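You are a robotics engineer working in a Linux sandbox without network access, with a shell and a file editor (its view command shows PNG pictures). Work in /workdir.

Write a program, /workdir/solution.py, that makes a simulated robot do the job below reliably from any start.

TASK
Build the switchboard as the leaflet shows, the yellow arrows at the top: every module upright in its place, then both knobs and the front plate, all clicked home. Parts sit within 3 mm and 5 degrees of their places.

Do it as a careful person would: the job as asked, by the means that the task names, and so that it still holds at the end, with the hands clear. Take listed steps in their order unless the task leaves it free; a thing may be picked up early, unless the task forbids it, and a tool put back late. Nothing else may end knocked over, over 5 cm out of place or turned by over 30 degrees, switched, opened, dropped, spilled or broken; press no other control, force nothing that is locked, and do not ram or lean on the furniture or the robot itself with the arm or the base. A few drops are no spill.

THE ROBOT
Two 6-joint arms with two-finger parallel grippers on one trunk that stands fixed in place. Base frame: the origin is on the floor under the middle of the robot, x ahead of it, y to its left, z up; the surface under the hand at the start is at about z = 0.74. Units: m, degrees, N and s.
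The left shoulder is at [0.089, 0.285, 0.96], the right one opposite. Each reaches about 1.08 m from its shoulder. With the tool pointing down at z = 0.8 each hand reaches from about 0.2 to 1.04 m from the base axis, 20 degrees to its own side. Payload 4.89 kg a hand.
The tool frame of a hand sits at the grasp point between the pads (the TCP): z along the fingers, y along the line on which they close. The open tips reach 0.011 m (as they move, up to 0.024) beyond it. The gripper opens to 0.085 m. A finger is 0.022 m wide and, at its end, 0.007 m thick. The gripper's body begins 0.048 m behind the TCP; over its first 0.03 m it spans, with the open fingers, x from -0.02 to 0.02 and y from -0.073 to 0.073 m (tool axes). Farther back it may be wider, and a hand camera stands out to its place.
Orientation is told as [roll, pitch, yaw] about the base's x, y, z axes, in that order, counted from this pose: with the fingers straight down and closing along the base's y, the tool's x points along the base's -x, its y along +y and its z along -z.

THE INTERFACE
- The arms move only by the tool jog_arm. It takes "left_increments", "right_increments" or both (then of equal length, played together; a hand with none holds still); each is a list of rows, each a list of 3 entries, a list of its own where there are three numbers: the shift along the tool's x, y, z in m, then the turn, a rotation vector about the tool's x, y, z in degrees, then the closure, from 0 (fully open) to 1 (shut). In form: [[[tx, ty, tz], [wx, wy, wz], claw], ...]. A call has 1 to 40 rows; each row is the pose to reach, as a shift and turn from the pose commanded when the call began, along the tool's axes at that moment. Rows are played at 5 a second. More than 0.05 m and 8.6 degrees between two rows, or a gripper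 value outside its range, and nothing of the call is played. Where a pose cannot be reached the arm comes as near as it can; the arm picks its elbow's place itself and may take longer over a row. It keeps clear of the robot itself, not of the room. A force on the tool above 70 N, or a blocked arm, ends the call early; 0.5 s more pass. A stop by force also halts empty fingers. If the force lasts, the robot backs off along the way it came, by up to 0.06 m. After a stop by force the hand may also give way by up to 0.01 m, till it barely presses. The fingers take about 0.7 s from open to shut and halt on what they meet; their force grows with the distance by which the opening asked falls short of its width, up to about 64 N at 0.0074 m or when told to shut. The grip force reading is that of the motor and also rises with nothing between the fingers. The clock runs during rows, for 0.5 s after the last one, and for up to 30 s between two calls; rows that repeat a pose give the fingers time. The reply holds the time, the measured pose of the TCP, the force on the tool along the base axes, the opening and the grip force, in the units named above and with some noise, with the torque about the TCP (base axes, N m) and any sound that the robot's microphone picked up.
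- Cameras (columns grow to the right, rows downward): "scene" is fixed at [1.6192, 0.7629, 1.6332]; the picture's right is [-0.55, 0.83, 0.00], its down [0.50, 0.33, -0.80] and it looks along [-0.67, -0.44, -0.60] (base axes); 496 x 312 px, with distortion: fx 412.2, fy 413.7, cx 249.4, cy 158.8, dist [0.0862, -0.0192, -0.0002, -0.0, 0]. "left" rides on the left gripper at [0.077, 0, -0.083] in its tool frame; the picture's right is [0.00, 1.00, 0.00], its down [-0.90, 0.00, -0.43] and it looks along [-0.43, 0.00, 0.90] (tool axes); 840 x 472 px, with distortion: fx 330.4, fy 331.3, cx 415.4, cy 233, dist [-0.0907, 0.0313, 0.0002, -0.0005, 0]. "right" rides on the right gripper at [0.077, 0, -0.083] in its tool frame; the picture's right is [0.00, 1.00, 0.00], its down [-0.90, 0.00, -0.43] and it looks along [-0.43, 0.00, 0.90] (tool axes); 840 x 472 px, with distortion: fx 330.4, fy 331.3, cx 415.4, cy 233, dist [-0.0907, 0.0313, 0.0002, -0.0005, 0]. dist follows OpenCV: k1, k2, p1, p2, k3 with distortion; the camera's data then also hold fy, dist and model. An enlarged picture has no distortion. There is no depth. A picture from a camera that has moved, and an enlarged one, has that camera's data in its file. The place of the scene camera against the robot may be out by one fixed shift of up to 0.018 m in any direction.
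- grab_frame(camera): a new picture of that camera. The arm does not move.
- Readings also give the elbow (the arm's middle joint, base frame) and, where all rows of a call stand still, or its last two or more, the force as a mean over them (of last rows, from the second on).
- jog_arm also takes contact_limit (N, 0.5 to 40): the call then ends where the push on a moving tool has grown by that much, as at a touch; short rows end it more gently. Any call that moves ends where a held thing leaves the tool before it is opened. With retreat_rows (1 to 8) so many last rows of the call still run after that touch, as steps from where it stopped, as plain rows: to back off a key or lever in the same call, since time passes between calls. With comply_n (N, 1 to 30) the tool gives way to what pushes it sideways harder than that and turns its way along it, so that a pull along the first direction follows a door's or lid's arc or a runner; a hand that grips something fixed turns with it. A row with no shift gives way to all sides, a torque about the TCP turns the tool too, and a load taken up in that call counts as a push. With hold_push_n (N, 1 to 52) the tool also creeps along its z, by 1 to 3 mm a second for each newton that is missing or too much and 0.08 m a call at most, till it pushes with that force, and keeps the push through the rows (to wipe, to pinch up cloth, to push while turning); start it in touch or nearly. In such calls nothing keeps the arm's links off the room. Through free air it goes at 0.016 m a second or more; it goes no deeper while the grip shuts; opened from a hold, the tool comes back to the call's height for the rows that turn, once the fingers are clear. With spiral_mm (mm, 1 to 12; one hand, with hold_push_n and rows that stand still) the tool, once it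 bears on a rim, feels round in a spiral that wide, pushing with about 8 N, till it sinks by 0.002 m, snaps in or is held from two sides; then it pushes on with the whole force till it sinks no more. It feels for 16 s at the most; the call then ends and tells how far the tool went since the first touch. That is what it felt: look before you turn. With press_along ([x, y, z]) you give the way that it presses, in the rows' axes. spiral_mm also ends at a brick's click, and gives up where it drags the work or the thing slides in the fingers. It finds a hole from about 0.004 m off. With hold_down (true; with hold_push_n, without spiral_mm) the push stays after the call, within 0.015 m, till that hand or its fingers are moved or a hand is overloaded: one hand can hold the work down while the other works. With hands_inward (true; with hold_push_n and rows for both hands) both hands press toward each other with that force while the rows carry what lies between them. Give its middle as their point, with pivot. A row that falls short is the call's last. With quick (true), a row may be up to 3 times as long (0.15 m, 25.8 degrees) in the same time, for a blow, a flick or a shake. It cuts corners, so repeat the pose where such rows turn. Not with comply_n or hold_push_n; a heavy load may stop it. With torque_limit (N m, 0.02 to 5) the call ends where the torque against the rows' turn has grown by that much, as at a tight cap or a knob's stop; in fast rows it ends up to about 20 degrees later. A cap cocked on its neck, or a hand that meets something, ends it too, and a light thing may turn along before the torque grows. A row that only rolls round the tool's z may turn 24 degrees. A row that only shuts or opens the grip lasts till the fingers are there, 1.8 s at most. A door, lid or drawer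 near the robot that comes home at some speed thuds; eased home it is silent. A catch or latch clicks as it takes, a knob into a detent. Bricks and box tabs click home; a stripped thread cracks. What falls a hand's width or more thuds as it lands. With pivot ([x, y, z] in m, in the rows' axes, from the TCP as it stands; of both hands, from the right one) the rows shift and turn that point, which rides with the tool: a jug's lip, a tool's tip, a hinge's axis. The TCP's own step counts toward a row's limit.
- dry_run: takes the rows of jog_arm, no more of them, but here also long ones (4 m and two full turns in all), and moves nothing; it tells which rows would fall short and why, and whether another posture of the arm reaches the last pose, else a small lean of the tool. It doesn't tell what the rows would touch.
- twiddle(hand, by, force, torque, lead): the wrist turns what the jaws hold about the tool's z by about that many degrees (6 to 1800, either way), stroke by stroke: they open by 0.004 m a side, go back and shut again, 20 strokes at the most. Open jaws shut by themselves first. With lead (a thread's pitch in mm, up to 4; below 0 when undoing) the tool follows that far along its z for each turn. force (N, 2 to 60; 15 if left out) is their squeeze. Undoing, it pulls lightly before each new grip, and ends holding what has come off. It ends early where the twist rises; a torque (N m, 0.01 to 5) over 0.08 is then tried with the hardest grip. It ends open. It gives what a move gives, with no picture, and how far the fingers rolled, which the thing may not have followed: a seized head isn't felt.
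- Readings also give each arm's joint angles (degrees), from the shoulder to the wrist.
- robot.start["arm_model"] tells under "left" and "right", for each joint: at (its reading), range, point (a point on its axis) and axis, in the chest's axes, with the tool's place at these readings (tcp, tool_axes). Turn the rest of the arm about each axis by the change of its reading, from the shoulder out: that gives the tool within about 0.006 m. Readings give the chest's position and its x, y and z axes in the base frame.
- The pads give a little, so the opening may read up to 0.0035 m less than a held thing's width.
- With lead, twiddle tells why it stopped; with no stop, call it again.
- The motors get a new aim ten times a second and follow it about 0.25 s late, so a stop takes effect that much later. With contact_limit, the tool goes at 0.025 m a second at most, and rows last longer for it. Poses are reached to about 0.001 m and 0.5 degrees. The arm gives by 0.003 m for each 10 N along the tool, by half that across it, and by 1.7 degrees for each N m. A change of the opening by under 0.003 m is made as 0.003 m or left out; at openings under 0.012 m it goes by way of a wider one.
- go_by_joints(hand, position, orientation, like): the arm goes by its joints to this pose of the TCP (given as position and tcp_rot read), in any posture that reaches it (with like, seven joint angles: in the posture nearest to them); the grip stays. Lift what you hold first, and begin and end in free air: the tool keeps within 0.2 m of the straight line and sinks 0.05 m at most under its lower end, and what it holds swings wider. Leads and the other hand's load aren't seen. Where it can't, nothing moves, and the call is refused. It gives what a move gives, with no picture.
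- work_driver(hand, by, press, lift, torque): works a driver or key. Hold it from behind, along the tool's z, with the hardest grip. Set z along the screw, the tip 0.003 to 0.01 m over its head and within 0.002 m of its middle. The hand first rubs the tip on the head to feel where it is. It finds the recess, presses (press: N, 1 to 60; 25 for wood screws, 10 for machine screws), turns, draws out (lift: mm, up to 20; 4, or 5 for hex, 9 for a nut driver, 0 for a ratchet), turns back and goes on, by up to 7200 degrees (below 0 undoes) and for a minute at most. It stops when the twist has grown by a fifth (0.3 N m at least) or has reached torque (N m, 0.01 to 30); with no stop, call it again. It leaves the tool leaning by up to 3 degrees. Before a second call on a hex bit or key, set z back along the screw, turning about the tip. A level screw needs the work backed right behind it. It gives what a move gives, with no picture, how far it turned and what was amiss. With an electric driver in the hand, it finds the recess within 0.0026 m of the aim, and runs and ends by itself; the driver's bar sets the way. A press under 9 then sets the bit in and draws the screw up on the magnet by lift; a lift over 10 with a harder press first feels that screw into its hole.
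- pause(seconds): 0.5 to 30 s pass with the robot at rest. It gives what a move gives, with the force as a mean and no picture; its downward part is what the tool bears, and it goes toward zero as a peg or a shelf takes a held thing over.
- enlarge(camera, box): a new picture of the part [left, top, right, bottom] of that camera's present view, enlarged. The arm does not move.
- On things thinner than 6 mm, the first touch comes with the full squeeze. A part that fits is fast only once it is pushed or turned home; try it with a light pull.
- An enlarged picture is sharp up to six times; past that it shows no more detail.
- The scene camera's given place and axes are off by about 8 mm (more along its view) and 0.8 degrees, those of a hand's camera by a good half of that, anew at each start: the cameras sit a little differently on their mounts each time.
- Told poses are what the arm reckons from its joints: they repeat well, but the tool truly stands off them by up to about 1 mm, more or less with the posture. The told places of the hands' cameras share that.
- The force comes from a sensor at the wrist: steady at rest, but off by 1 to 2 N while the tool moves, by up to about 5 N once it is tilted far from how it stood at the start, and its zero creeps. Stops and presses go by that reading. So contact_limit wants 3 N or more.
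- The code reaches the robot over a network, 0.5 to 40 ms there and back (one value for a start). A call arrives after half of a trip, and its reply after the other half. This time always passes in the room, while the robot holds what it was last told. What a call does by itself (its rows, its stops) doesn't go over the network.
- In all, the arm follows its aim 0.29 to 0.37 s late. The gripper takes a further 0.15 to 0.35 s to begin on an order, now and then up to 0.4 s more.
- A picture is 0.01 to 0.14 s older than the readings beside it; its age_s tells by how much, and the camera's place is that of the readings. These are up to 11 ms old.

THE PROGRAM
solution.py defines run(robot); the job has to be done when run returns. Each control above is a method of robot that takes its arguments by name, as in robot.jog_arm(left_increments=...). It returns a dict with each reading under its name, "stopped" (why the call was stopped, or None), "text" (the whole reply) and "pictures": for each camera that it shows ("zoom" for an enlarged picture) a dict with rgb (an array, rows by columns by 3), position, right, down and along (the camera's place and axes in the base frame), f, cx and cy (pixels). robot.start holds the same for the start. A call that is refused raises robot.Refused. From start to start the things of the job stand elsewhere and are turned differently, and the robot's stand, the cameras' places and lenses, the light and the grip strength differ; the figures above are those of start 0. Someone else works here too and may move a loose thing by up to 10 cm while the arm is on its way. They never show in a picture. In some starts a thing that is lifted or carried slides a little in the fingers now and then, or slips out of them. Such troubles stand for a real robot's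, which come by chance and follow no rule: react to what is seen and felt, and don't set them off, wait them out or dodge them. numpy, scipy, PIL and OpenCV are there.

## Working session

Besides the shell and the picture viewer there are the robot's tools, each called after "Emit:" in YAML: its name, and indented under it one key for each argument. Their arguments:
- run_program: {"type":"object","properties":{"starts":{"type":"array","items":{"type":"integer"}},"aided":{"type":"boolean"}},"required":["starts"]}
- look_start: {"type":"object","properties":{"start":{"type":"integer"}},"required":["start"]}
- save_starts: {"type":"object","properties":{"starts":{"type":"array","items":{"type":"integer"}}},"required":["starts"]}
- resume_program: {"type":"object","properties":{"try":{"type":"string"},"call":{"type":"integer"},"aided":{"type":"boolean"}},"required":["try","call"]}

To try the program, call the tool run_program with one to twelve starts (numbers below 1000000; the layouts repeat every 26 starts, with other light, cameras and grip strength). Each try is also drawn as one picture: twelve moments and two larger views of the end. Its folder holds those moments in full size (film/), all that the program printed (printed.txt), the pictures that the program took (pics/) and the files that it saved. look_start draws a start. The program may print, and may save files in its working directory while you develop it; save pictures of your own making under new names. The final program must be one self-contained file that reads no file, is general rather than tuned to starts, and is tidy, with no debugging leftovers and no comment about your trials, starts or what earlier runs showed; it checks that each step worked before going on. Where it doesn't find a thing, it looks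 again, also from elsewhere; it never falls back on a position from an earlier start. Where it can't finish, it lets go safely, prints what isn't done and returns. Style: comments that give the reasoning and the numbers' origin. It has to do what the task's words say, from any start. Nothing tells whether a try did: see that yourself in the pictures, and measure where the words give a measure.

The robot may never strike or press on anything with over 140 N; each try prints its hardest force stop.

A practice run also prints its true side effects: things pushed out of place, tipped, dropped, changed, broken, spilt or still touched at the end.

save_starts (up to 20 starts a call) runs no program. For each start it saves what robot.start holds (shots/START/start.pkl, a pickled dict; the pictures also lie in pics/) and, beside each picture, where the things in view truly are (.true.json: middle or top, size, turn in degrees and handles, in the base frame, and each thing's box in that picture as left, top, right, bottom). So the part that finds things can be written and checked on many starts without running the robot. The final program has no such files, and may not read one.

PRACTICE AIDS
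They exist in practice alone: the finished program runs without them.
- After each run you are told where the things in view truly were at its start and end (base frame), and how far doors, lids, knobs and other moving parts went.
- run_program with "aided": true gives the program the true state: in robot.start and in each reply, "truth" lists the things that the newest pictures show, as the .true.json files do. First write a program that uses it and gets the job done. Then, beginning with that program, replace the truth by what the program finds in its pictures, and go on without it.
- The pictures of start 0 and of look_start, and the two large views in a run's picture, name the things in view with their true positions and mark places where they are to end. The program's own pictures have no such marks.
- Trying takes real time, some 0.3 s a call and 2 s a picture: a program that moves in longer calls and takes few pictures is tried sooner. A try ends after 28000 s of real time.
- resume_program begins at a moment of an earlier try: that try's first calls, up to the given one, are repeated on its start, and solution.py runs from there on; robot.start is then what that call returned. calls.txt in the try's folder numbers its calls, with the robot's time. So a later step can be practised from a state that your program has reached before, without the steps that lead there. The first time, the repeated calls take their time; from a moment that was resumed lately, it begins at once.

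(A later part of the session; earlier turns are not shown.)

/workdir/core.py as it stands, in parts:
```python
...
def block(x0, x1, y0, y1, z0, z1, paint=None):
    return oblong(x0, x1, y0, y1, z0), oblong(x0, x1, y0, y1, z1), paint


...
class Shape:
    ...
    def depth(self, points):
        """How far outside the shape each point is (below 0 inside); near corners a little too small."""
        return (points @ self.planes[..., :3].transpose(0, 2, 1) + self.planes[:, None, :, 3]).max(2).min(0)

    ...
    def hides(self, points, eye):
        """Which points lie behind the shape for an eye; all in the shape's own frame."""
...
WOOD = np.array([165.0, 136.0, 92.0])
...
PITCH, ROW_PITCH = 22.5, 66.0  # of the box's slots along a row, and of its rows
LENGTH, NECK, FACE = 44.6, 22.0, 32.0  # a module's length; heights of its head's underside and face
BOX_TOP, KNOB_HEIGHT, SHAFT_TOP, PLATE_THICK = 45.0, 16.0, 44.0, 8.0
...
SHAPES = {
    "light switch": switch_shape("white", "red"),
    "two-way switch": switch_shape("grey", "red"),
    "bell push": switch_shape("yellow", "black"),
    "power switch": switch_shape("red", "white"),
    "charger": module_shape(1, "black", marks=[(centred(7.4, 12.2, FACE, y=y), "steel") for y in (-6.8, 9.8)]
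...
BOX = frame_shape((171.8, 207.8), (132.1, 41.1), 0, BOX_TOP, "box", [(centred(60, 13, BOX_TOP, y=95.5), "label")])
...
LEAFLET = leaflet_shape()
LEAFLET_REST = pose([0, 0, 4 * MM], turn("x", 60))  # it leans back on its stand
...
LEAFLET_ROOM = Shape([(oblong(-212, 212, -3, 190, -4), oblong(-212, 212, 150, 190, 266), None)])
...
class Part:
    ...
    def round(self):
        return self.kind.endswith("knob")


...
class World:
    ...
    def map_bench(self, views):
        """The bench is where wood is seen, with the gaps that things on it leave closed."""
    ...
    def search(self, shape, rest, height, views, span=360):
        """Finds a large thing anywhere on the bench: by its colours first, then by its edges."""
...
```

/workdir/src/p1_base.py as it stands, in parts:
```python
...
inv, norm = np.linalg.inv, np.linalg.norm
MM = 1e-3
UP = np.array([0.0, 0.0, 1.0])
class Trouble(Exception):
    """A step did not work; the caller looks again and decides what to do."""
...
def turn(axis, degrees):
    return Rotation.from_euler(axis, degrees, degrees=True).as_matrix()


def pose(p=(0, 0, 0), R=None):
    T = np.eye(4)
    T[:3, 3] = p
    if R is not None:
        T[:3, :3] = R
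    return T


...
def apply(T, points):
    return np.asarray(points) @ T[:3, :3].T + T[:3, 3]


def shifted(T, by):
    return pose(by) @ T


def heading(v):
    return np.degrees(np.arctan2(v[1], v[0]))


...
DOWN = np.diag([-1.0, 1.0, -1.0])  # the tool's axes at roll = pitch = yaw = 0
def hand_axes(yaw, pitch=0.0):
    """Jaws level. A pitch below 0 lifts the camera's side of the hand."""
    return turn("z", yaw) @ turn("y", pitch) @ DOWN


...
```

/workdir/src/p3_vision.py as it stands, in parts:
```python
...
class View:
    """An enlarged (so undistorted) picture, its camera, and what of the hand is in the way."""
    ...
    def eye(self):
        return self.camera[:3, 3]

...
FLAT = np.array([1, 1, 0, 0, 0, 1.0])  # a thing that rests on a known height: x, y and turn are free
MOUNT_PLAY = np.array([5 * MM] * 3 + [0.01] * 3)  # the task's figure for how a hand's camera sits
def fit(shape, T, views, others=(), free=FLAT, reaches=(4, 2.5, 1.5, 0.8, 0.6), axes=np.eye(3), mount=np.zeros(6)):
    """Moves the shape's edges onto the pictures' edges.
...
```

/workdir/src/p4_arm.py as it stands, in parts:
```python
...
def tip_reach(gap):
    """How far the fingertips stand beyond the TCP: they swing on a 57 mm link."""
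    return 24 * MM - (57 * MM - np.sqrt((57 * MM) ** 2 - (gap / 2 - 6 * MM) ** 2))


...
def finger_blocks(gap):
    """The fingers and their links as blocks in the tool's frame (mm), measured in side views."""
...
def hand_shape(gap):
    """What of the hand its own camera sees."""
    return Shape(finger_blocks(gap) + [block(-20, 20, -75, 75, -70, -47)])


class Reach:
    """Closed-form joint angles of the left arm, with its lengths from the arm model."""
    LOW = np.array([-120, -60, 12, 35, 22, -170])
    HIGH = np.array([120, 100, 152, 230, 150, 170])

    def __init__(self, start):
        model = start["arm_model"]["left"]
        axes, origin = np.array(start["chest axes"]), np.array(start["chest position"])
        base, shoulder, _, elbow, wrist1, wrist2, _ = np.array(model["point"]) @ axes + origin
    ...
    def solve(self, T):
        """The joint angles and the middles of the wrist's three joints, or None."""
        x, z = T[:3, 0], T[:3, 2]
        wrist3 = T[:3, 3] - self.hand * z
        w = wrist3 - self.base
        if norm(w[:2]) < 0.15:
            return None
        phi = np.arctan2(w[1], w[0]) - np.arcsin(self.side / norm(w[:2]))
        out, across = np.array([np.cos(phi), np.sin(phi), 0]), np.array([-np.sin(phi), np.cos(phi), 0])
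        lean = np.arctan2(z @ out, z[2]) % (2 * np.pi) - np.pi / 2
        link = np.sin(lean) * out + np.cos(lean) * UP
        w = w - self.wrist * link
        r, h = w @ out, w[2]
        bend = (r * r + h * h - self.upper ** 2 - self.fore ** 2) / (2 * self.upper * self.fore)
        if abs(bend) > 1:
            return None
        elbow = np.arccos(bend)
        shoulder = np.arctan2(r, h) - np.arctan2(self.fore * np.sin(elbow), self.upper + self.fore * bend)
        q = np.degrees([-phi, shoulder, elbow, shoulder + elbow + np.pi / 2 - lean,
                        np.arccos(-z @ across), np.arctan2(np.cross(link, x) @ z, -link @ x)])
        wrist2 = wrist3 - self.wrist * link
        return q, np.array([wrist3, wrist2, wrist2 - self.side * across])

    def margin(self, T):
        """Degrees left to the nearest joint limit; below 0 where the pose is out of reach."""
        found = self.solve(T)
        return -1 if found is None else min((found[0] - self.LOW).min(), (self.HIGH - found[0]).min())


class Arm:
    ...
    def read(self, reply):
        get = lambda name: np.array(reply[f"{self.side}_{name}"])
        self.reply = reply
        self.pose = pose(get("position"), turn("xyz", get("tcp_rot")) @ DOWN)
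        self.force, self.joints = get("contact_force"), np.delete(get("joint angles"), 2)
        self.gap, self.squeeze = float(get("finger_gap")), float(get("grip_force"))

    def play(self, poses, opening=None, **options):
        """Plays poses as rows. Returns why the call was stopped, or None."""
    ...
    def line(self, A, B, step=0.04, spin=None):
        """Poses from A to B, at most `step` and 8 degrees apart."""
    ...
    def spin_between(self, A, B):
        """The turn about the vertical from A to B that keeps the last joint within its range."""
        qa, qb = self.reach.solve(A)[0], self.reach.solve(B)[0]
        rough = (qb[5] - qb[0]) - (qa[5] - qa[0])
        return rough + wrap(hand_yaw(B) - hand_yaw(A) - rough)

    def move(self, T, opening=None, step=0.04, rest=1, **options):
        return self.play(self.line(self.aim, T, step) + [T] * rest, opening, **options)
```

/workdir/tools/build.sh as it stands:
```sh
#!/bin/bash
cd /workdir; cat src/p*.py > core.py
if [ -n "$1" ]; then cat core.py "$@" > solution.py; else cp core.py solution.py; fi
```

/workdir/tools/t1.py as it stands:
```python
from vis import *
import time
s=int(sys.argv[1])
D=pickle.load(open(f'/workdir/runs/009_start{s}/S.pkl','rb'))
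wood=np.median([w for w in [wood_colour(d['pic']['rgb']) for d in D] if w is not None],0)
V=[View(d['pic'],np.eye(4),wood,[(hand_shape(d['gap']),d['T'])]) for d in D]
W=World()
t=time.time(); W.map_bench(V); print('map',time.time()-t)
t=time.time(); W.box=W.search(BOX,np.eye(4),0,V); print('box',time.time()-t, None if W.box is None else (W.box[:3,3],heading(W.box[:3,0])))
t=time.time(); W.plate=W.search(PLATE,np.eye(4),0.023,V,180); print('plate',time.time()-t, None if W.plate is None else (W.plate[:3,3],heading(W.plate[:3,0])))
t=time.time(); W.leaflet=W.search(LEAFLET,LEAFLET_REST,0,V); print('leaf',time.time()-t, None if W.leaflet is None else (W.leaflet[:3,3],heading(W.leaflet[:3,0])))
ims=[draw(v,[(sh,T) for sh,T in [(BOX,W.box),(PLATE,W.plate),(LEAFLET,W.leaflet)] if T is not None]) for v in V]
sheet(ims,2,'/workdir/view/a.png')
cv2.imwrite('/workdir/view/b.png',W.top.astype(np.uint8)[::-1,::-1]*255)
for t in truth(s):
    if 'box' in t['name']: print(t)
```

```bash
cd /workdir; python - <<'EOF'
s=open('src/p4_arm.py').read()
s=s.replace('''class Reach:''','''def lattice(solid, spacing):
    """Points on the outside of a block, its corners among them."""
    low, high = solid[0].min(0), solid[1].max(0)
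    axes = [np.linspace(a, b, int((b - a) / spacing) + 2) for a, b in zip(low, high)]
    grid = np.stack(np.meshgrid(*axes), -1).reshape(-1, 3)
    return grid[((grid == low) | (grid == high)).any(1)] * MM


@lru_cache(maxsize=None)
def hand_points(gap_mm):
    """The whole hand: fingers, knuckles, body, the camera and the block opposite to it."""
    rest = [block(-20, 20, -75, 75, -98, -47), block(-38, 38, -38, 38, -200, -98),
            block(38, 97, -20, 20, -110, -80), block(-55, -32, -18, 18, -118, -79)]
    fingers = [lattice(b, 5 if b[1][0, 0] > -15 else 10) for b in finger_blocks(gap_mm * MM)]
    return np.vstack(fingers + [lattice(b, 16) for b in rest])


class Reach:''')
s=s.replace('''"""The joint angles and the middles of the wrist's three joints, or None."""''','''"""The joint angles and points along the wrist and forearm, or None."""''')
s=s.replace('''        return q, np.array([wrist3, wrist2, wrist2 - self.side * across])''','''        wrist1 = wrist2 - self.side * across
        forearm = self.base + self.upper * (np.sin(shoulder) * out + np.cos(shoulder) * UP) - wrist1
        return q, np.array([wrist3, wrist2, wrist1, wrist1 + 0.25 * forearm, wrist1 + 0.5 * forearm])''')
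open('src/p4_arm.py','w').write(s)
s=open('src/p1_base.py').read()
s='from functools import lru_cache\n\n'+s
open('src/p1_base.py','w').write(s)
EOF
cat > src/p6_job.py <<'EOF'


# ---------------------------------------------------------------- the job

# The leaflet's board, row by row from the yellow arrows down and from left to right.
ROWS = [["two-way switch", "light switch", "light switch", "light switch", "bell push", "two-way switch"],
        ["fan regulator", "light switch", "light switch", "dimmer"],
        ["five-pin insert", "power switch", "charger", "five-pin insert"]]
KNOBS = [("white knob", "fan regulator"), ("black knob", "dimmer")]


def seats():
    """Each module's kind and its pose in the box's frame, where its head bears on the box's top."""
    for y, row in zip((ROW_PITCH, 0, -ROW_PITCH), ROWS):
        x = -3 * PITCH
        for kind in row:
            width = PITCH * round(2 * SHAPES[kind].high[0] / MM / PITCH)
            yield kind, pose(np.array([x + width / 2, y, BOX_TOP - NECK]) * MM)
            x += width


# Parts of the hand camera's picture: all above the fingers, and the same with what they hold.
AHEAD, WITH_FINGERS = [160, 0, 670, 288], [135, 50, 695, 365]
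SIGHT = turn("y", -12) @ UP  # the middle of AHEAD, in the tool's axes
EYE = np.array([0.077, 0, -0.083])
# x, y, z and pitch of six views that together cover what the left hand can reach of the bench.
SURVEY = [(0.50, 0.38, 1.12, 10), (0.70, 0.40, 1.12, 0), (0.80, 0.40, 1.10, -25),
          (0.78, 0.12, 1.10, -28), (0.70, 0.08, 1.12, 0), (0.50, 0.06, 1.12, 10)]
HOME = pose([0.62, 0.32, 1.0], DOWN)  # in the middle of the arm's reach
ARM_RADIUS = 0.065


def backed(T, by):
    return T @ pose([0, 0, -by])


def raised(T, by):
    return shifted(T, by * UP)


class Hand:
    """The left hand and its camera, moving clear of what is known to be on the bench."""

    def __init__(self, robot, world):
        self.robot, self.world, self.arm = robot, world, Arm(robot, "left")
        self.mount, self.wood = np.eye(4), WOOD
        self.held = None  # a part, with its pose in the tool's frame

    def look(self, box=AHEAD):
        picture = self.robot.enlarge(camera="left", box=box)["pictures"]["zoom"]
        return View(picture, self.mount, self.wood, [(hand_shape(self.arm.gap), self.arm.pose)])

    def room(self, T, gap, things, load=None):
        """The least distance (up to 3 cm) of hand, load and wrist from the things; below 0 if out of reach."""
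        if self.arm.reach.margin(T) < 0:
            return -1.0
        points = hand_points(round(gap / MM))
        if load:
            points = np.vstack([points, apply(load.T, load.shape.rim[::4])])
        points, joints = apply(T, points), self.arm.reach.solve(T)[1]
        least = min(0.03, joints[:, 2].min() - ARM_RADIUS - self.world.bench)
        least = min(least, 3 * (points[:, 2].min() - self.world.bench))  # the bench's height is well known
        for shape, place in things:
            corners = apply(place, shape.corners)
            near = points[((points > corners.min(0) - least) & (points < corners.max(0) + least)).all(1)]
            if len(near):
                least = min(least, shape.depth(apply(inv(place), near)).min())
            if corners[:, 2].max() > joints[:, 2].min() - ARM_RADIUS - least:
                least = min(least, shape.depth(apply(inv(place), joints)).min() - ARM_RADIUS)
        return least

    def go(self, T, opening=None):
        """Goes to a pose in free air: straight, else higher up, else by way of the middle of the reach."""
        arm, things = self.arm, self.world.things()
        gap = max(arm.gap, opening or 0)
        need = min(0.012, *[self.room(end, gap, things, self.held) - MM for end in (arm.aim, T)])
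        for via in ([], [HOME]):
            for first, last in [(0, 0), (0.05, 0.05), (0.12, 0), (0, 0.12), (0.12, 0.12), (0.2, 0.2)]:
                stops = [arm.aim, raised(arm.aim, first), *via, raised(T, last), T]
                if min(arm.reach.margin(stop) for stop in stops[1:]) < -2:
                    continue
                legs = [arm.line(a, b, spin=arm.spin_between(a, b)) for a, b in zip(stops, stops[1:])
                        if not np.allclose(a, b)]
                if all(self.room(P, gap, things, self.held) >= need for leg in legs for P in leg):
                    return self.check(arm.play([P for leg in legs for P in leg + leg[-1:]] + [T], opening))
        raise Trouble("no clear way for the hand")

    def check(self, stopped):
        if stopped:
            raise Trouble(stopped)

    def viewpoints(self, target, distance, yaws=range(-180, 180, 30), pitches=(0, -15, 15, -30, -45)):
        """Clear poses that have the target in the middle of the picture, the nearest first."""
        things, found = self.world.things(), []
        for yaw in yaws:
            for pitch in pitches:
                R = hand_axes(yaw, pitch)
                T = pose(target - R @ (EYE + distance * SIGHT), R)
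                if self.arm.reach.margin(T) > 3:
                    found.append((abs(self.arm.spin_between(self.arm.aim, T)) + 4 * abs(pitch), T))
        for _, T in sorted(found, key=lambda t: t[0]):
            hidden = self.world.leaflet is not None and LEAFLET_ROOM.hides(
                *[apply(inv(self.world.leaflet), p) for p in (target[None], apply(T, EYE))])[0]
            if not hidden and self.room(T, self.arm.gap, things, self.held) > 0.02:
                yield T

    def touch(self, way, limit=4):
        """Feels its way along a shift. Returns whether it met something."""
        return bool(self.arm.move(shifted(self.arm.aim, way), step=0.004, contact_limit=limit))


class Job:
    def __init__(self, robot):
        self.robot, self.world = robot, World()
        self.hand = Hand(robot, self.world)
        self.arm = self.hand.arm

    def survey(self):
        views = []
        for *position, pitch in SURVEY:
            self.hand.go(pose(position, hand_axes(0, pitch)))
            views.append(self.hand.look())
        return views

    def set_up(self):
        """Parks the right arm, finds the large things, and tunes the camera on the box."""
        world, hand, arm = self.world, self.hand, self.arm
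        right = Arm(self.robot, "right")
        right.move(pose([*right.aim[:2, 3], 1.13], DOWN), rest=0)
        right.move(pose([0.33, -0.48, 1.15], DOWN))
        arm.move(pose([*arm.aim[:2, 3], 1.12], DOWN))
        views = self.survey()
        hand.wood = np.median([view.wood for view in views], 0)
        world.map_bench(views)
        world.box = world.search(BOX, np.eye(4), 0, views)
        world.leaflet = world.search(LEAFLET, LEAFLET_REST, 0, views)
        if world.box is None or world.leaflet is None:
            raise Trouble("the box or the leaflet isn't to be seen")
        world.leaflet = world.leaflet @ inv(LEAFLET_REST) @ pose([0, 0, 4 * MM])
        top = apply(world.box, [0, 0, BOX_TOP * MM])
        close = []
        for yaw, pitches in [(150, (0, -15)), (80, (-20, 0)), (10, (-30, -15)), (-60, (0, -15)), (-130, (-15, 0))]:
            T = next(hand.viewpoints(top, 0.27, range(yaw - 20, yaw + 21, 20), pitches), None)
            if T is not None:
                hand.go(T)
                close.append(hand.look())
        self.saved = views + close
        world.box, share = fit(BOX, world.box, close, free=FLAT + [0, 0, 2 * MM, 0, 0, 0],
                               reaches=(12, 9, 6, 4, 2.5, 1.5, 1), mount=MOUNT_PLAY)
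        print('cal', len(close), share, world.box[:3, 3])
        divider = apply(world.box, [0, ROW_PITCH / 2 * MM, BOX_TOP * MM])
        T = next(T for T in (pose(divider + (tip_reach(0) + 0.008) * UP, hand_axes(heading(world.box[:, 0]) + a))
                             for a in (0, 180, 90, 270)) if hand.room(T, 0, world.things()) > 0.004)
        hand.go(raised(T, 0.05), 0)
        arm.move(T)
        if not hand.touch(-0.016 * UP):
            raise Trouble("the box isn't where it was seen")
        print('touch', arm.pose[2, 3] - tip_reach(0), arm.force)
        world.bench = world.box[2, 3] = arm.pose[2, 3] - tip_reach(0) - BOX_TOP * MM
        arm.move(raised(T, 0.06))
        world.box, share = fit(BOX, world.box, close, reaches=(2, 1.2, 0.8), mount=MOUNT_PLAY)
        hand.mount = inv(close[0].told) @ close[0].camera
        print('cal', share, hand.mount[:3, 3], Rotation.from_matrix(hand.mount[:3, :3]).as_rotvec(degrees=True))
        for view in views:
            view.camera = view.told @ hand.mount
        return views
EOF
cat > tools/e5.py <<'EOF'


import pickle
def run(robot):
    np.set_printoptions(precision=4,suppress=True)
    J=Job(robot)
    V=J.set_up()
    pickle.dump(dict(views=[dict(rgb=v.rgb,position=v.told[:3,3],right=v.told[:3,0],down=v.told[:3,1],along=v.told[:3,2],f=v.f,cx=v.centre[0],cy=v.centre[1],T=v.hand[0][1]) for v in J.saved],mount=J.hand.mount,box=J.world.box,bench=J.world.bench,leaflet=J.world.leaflet),open('S.pkl','wb'))
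EOF
tools/build.sh tools/e5.py; python -c "import solution"; cd tools; for s in 1 13 22; do python t1.py $s; cp ../view/a.png ../view/a$s.png; done
```

```text
map 0.04880571365356445
box 4.90558934211731 (array([0.85780336, 0.0746086 , 0.74      ]), np.float64(-170.3061895129071))
plate 2.7278077602386475 None
leaf 4.861741304397583 (array([0.81964829, 0.37551415, 0.744     ]), np.float64(0.09223733235838245))
{'name': 'switchboard box', 'centre': [0.86, 0.078, 0.763], 'size': [0.172, 0.208, 0.046], 'yaw': -170.0, 'tilt': 0, 'foot_top_z': [0.74, 0.786], 'box': [56, 295, 231, 403]}
map 0.04885578155517578
box 5.037800312042236 (array([0.80870732, 0.04592406, 0.74      ]), np.float64(179.5980225552453))
plate 2.889134645462036 (array([0.80838765, 0.03626829, 0.763     ]), np.float64(0.21605376846887098))
leaf 4.812490224838257 None
{'name': 'switchboard box', 'centre': [0.8, 0.051, 0.763], 'size': [0.172, 0.208, 0.046], 'yaw': 180.0, 'tilt': 0, 'foot_top_z': [0.74, 0.786], 'box': [137, 300, 302, 402]}
map 0.04211282730102539
box 5.017705202102661 (array([0.85006099, 0.04230388, 0.74      ]), np.float64(-79.85792665279634))
plate 2.7284326553344727 (array([1.44066162, 0.4124554 , 0.763     ]), np.float64(45.593165179446125))
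leaf 4.6606292724609375 None
{'name': 'switchboard box', 'centre': [0.852, 0.049, 0.763], 'size': [0.172, 0.208, 0.046], 'yaw': -80.0, 'tilt': 0, 'foot_top_z': [0.74, 0.786], 'box': [76, 209, 252, 362]}
```

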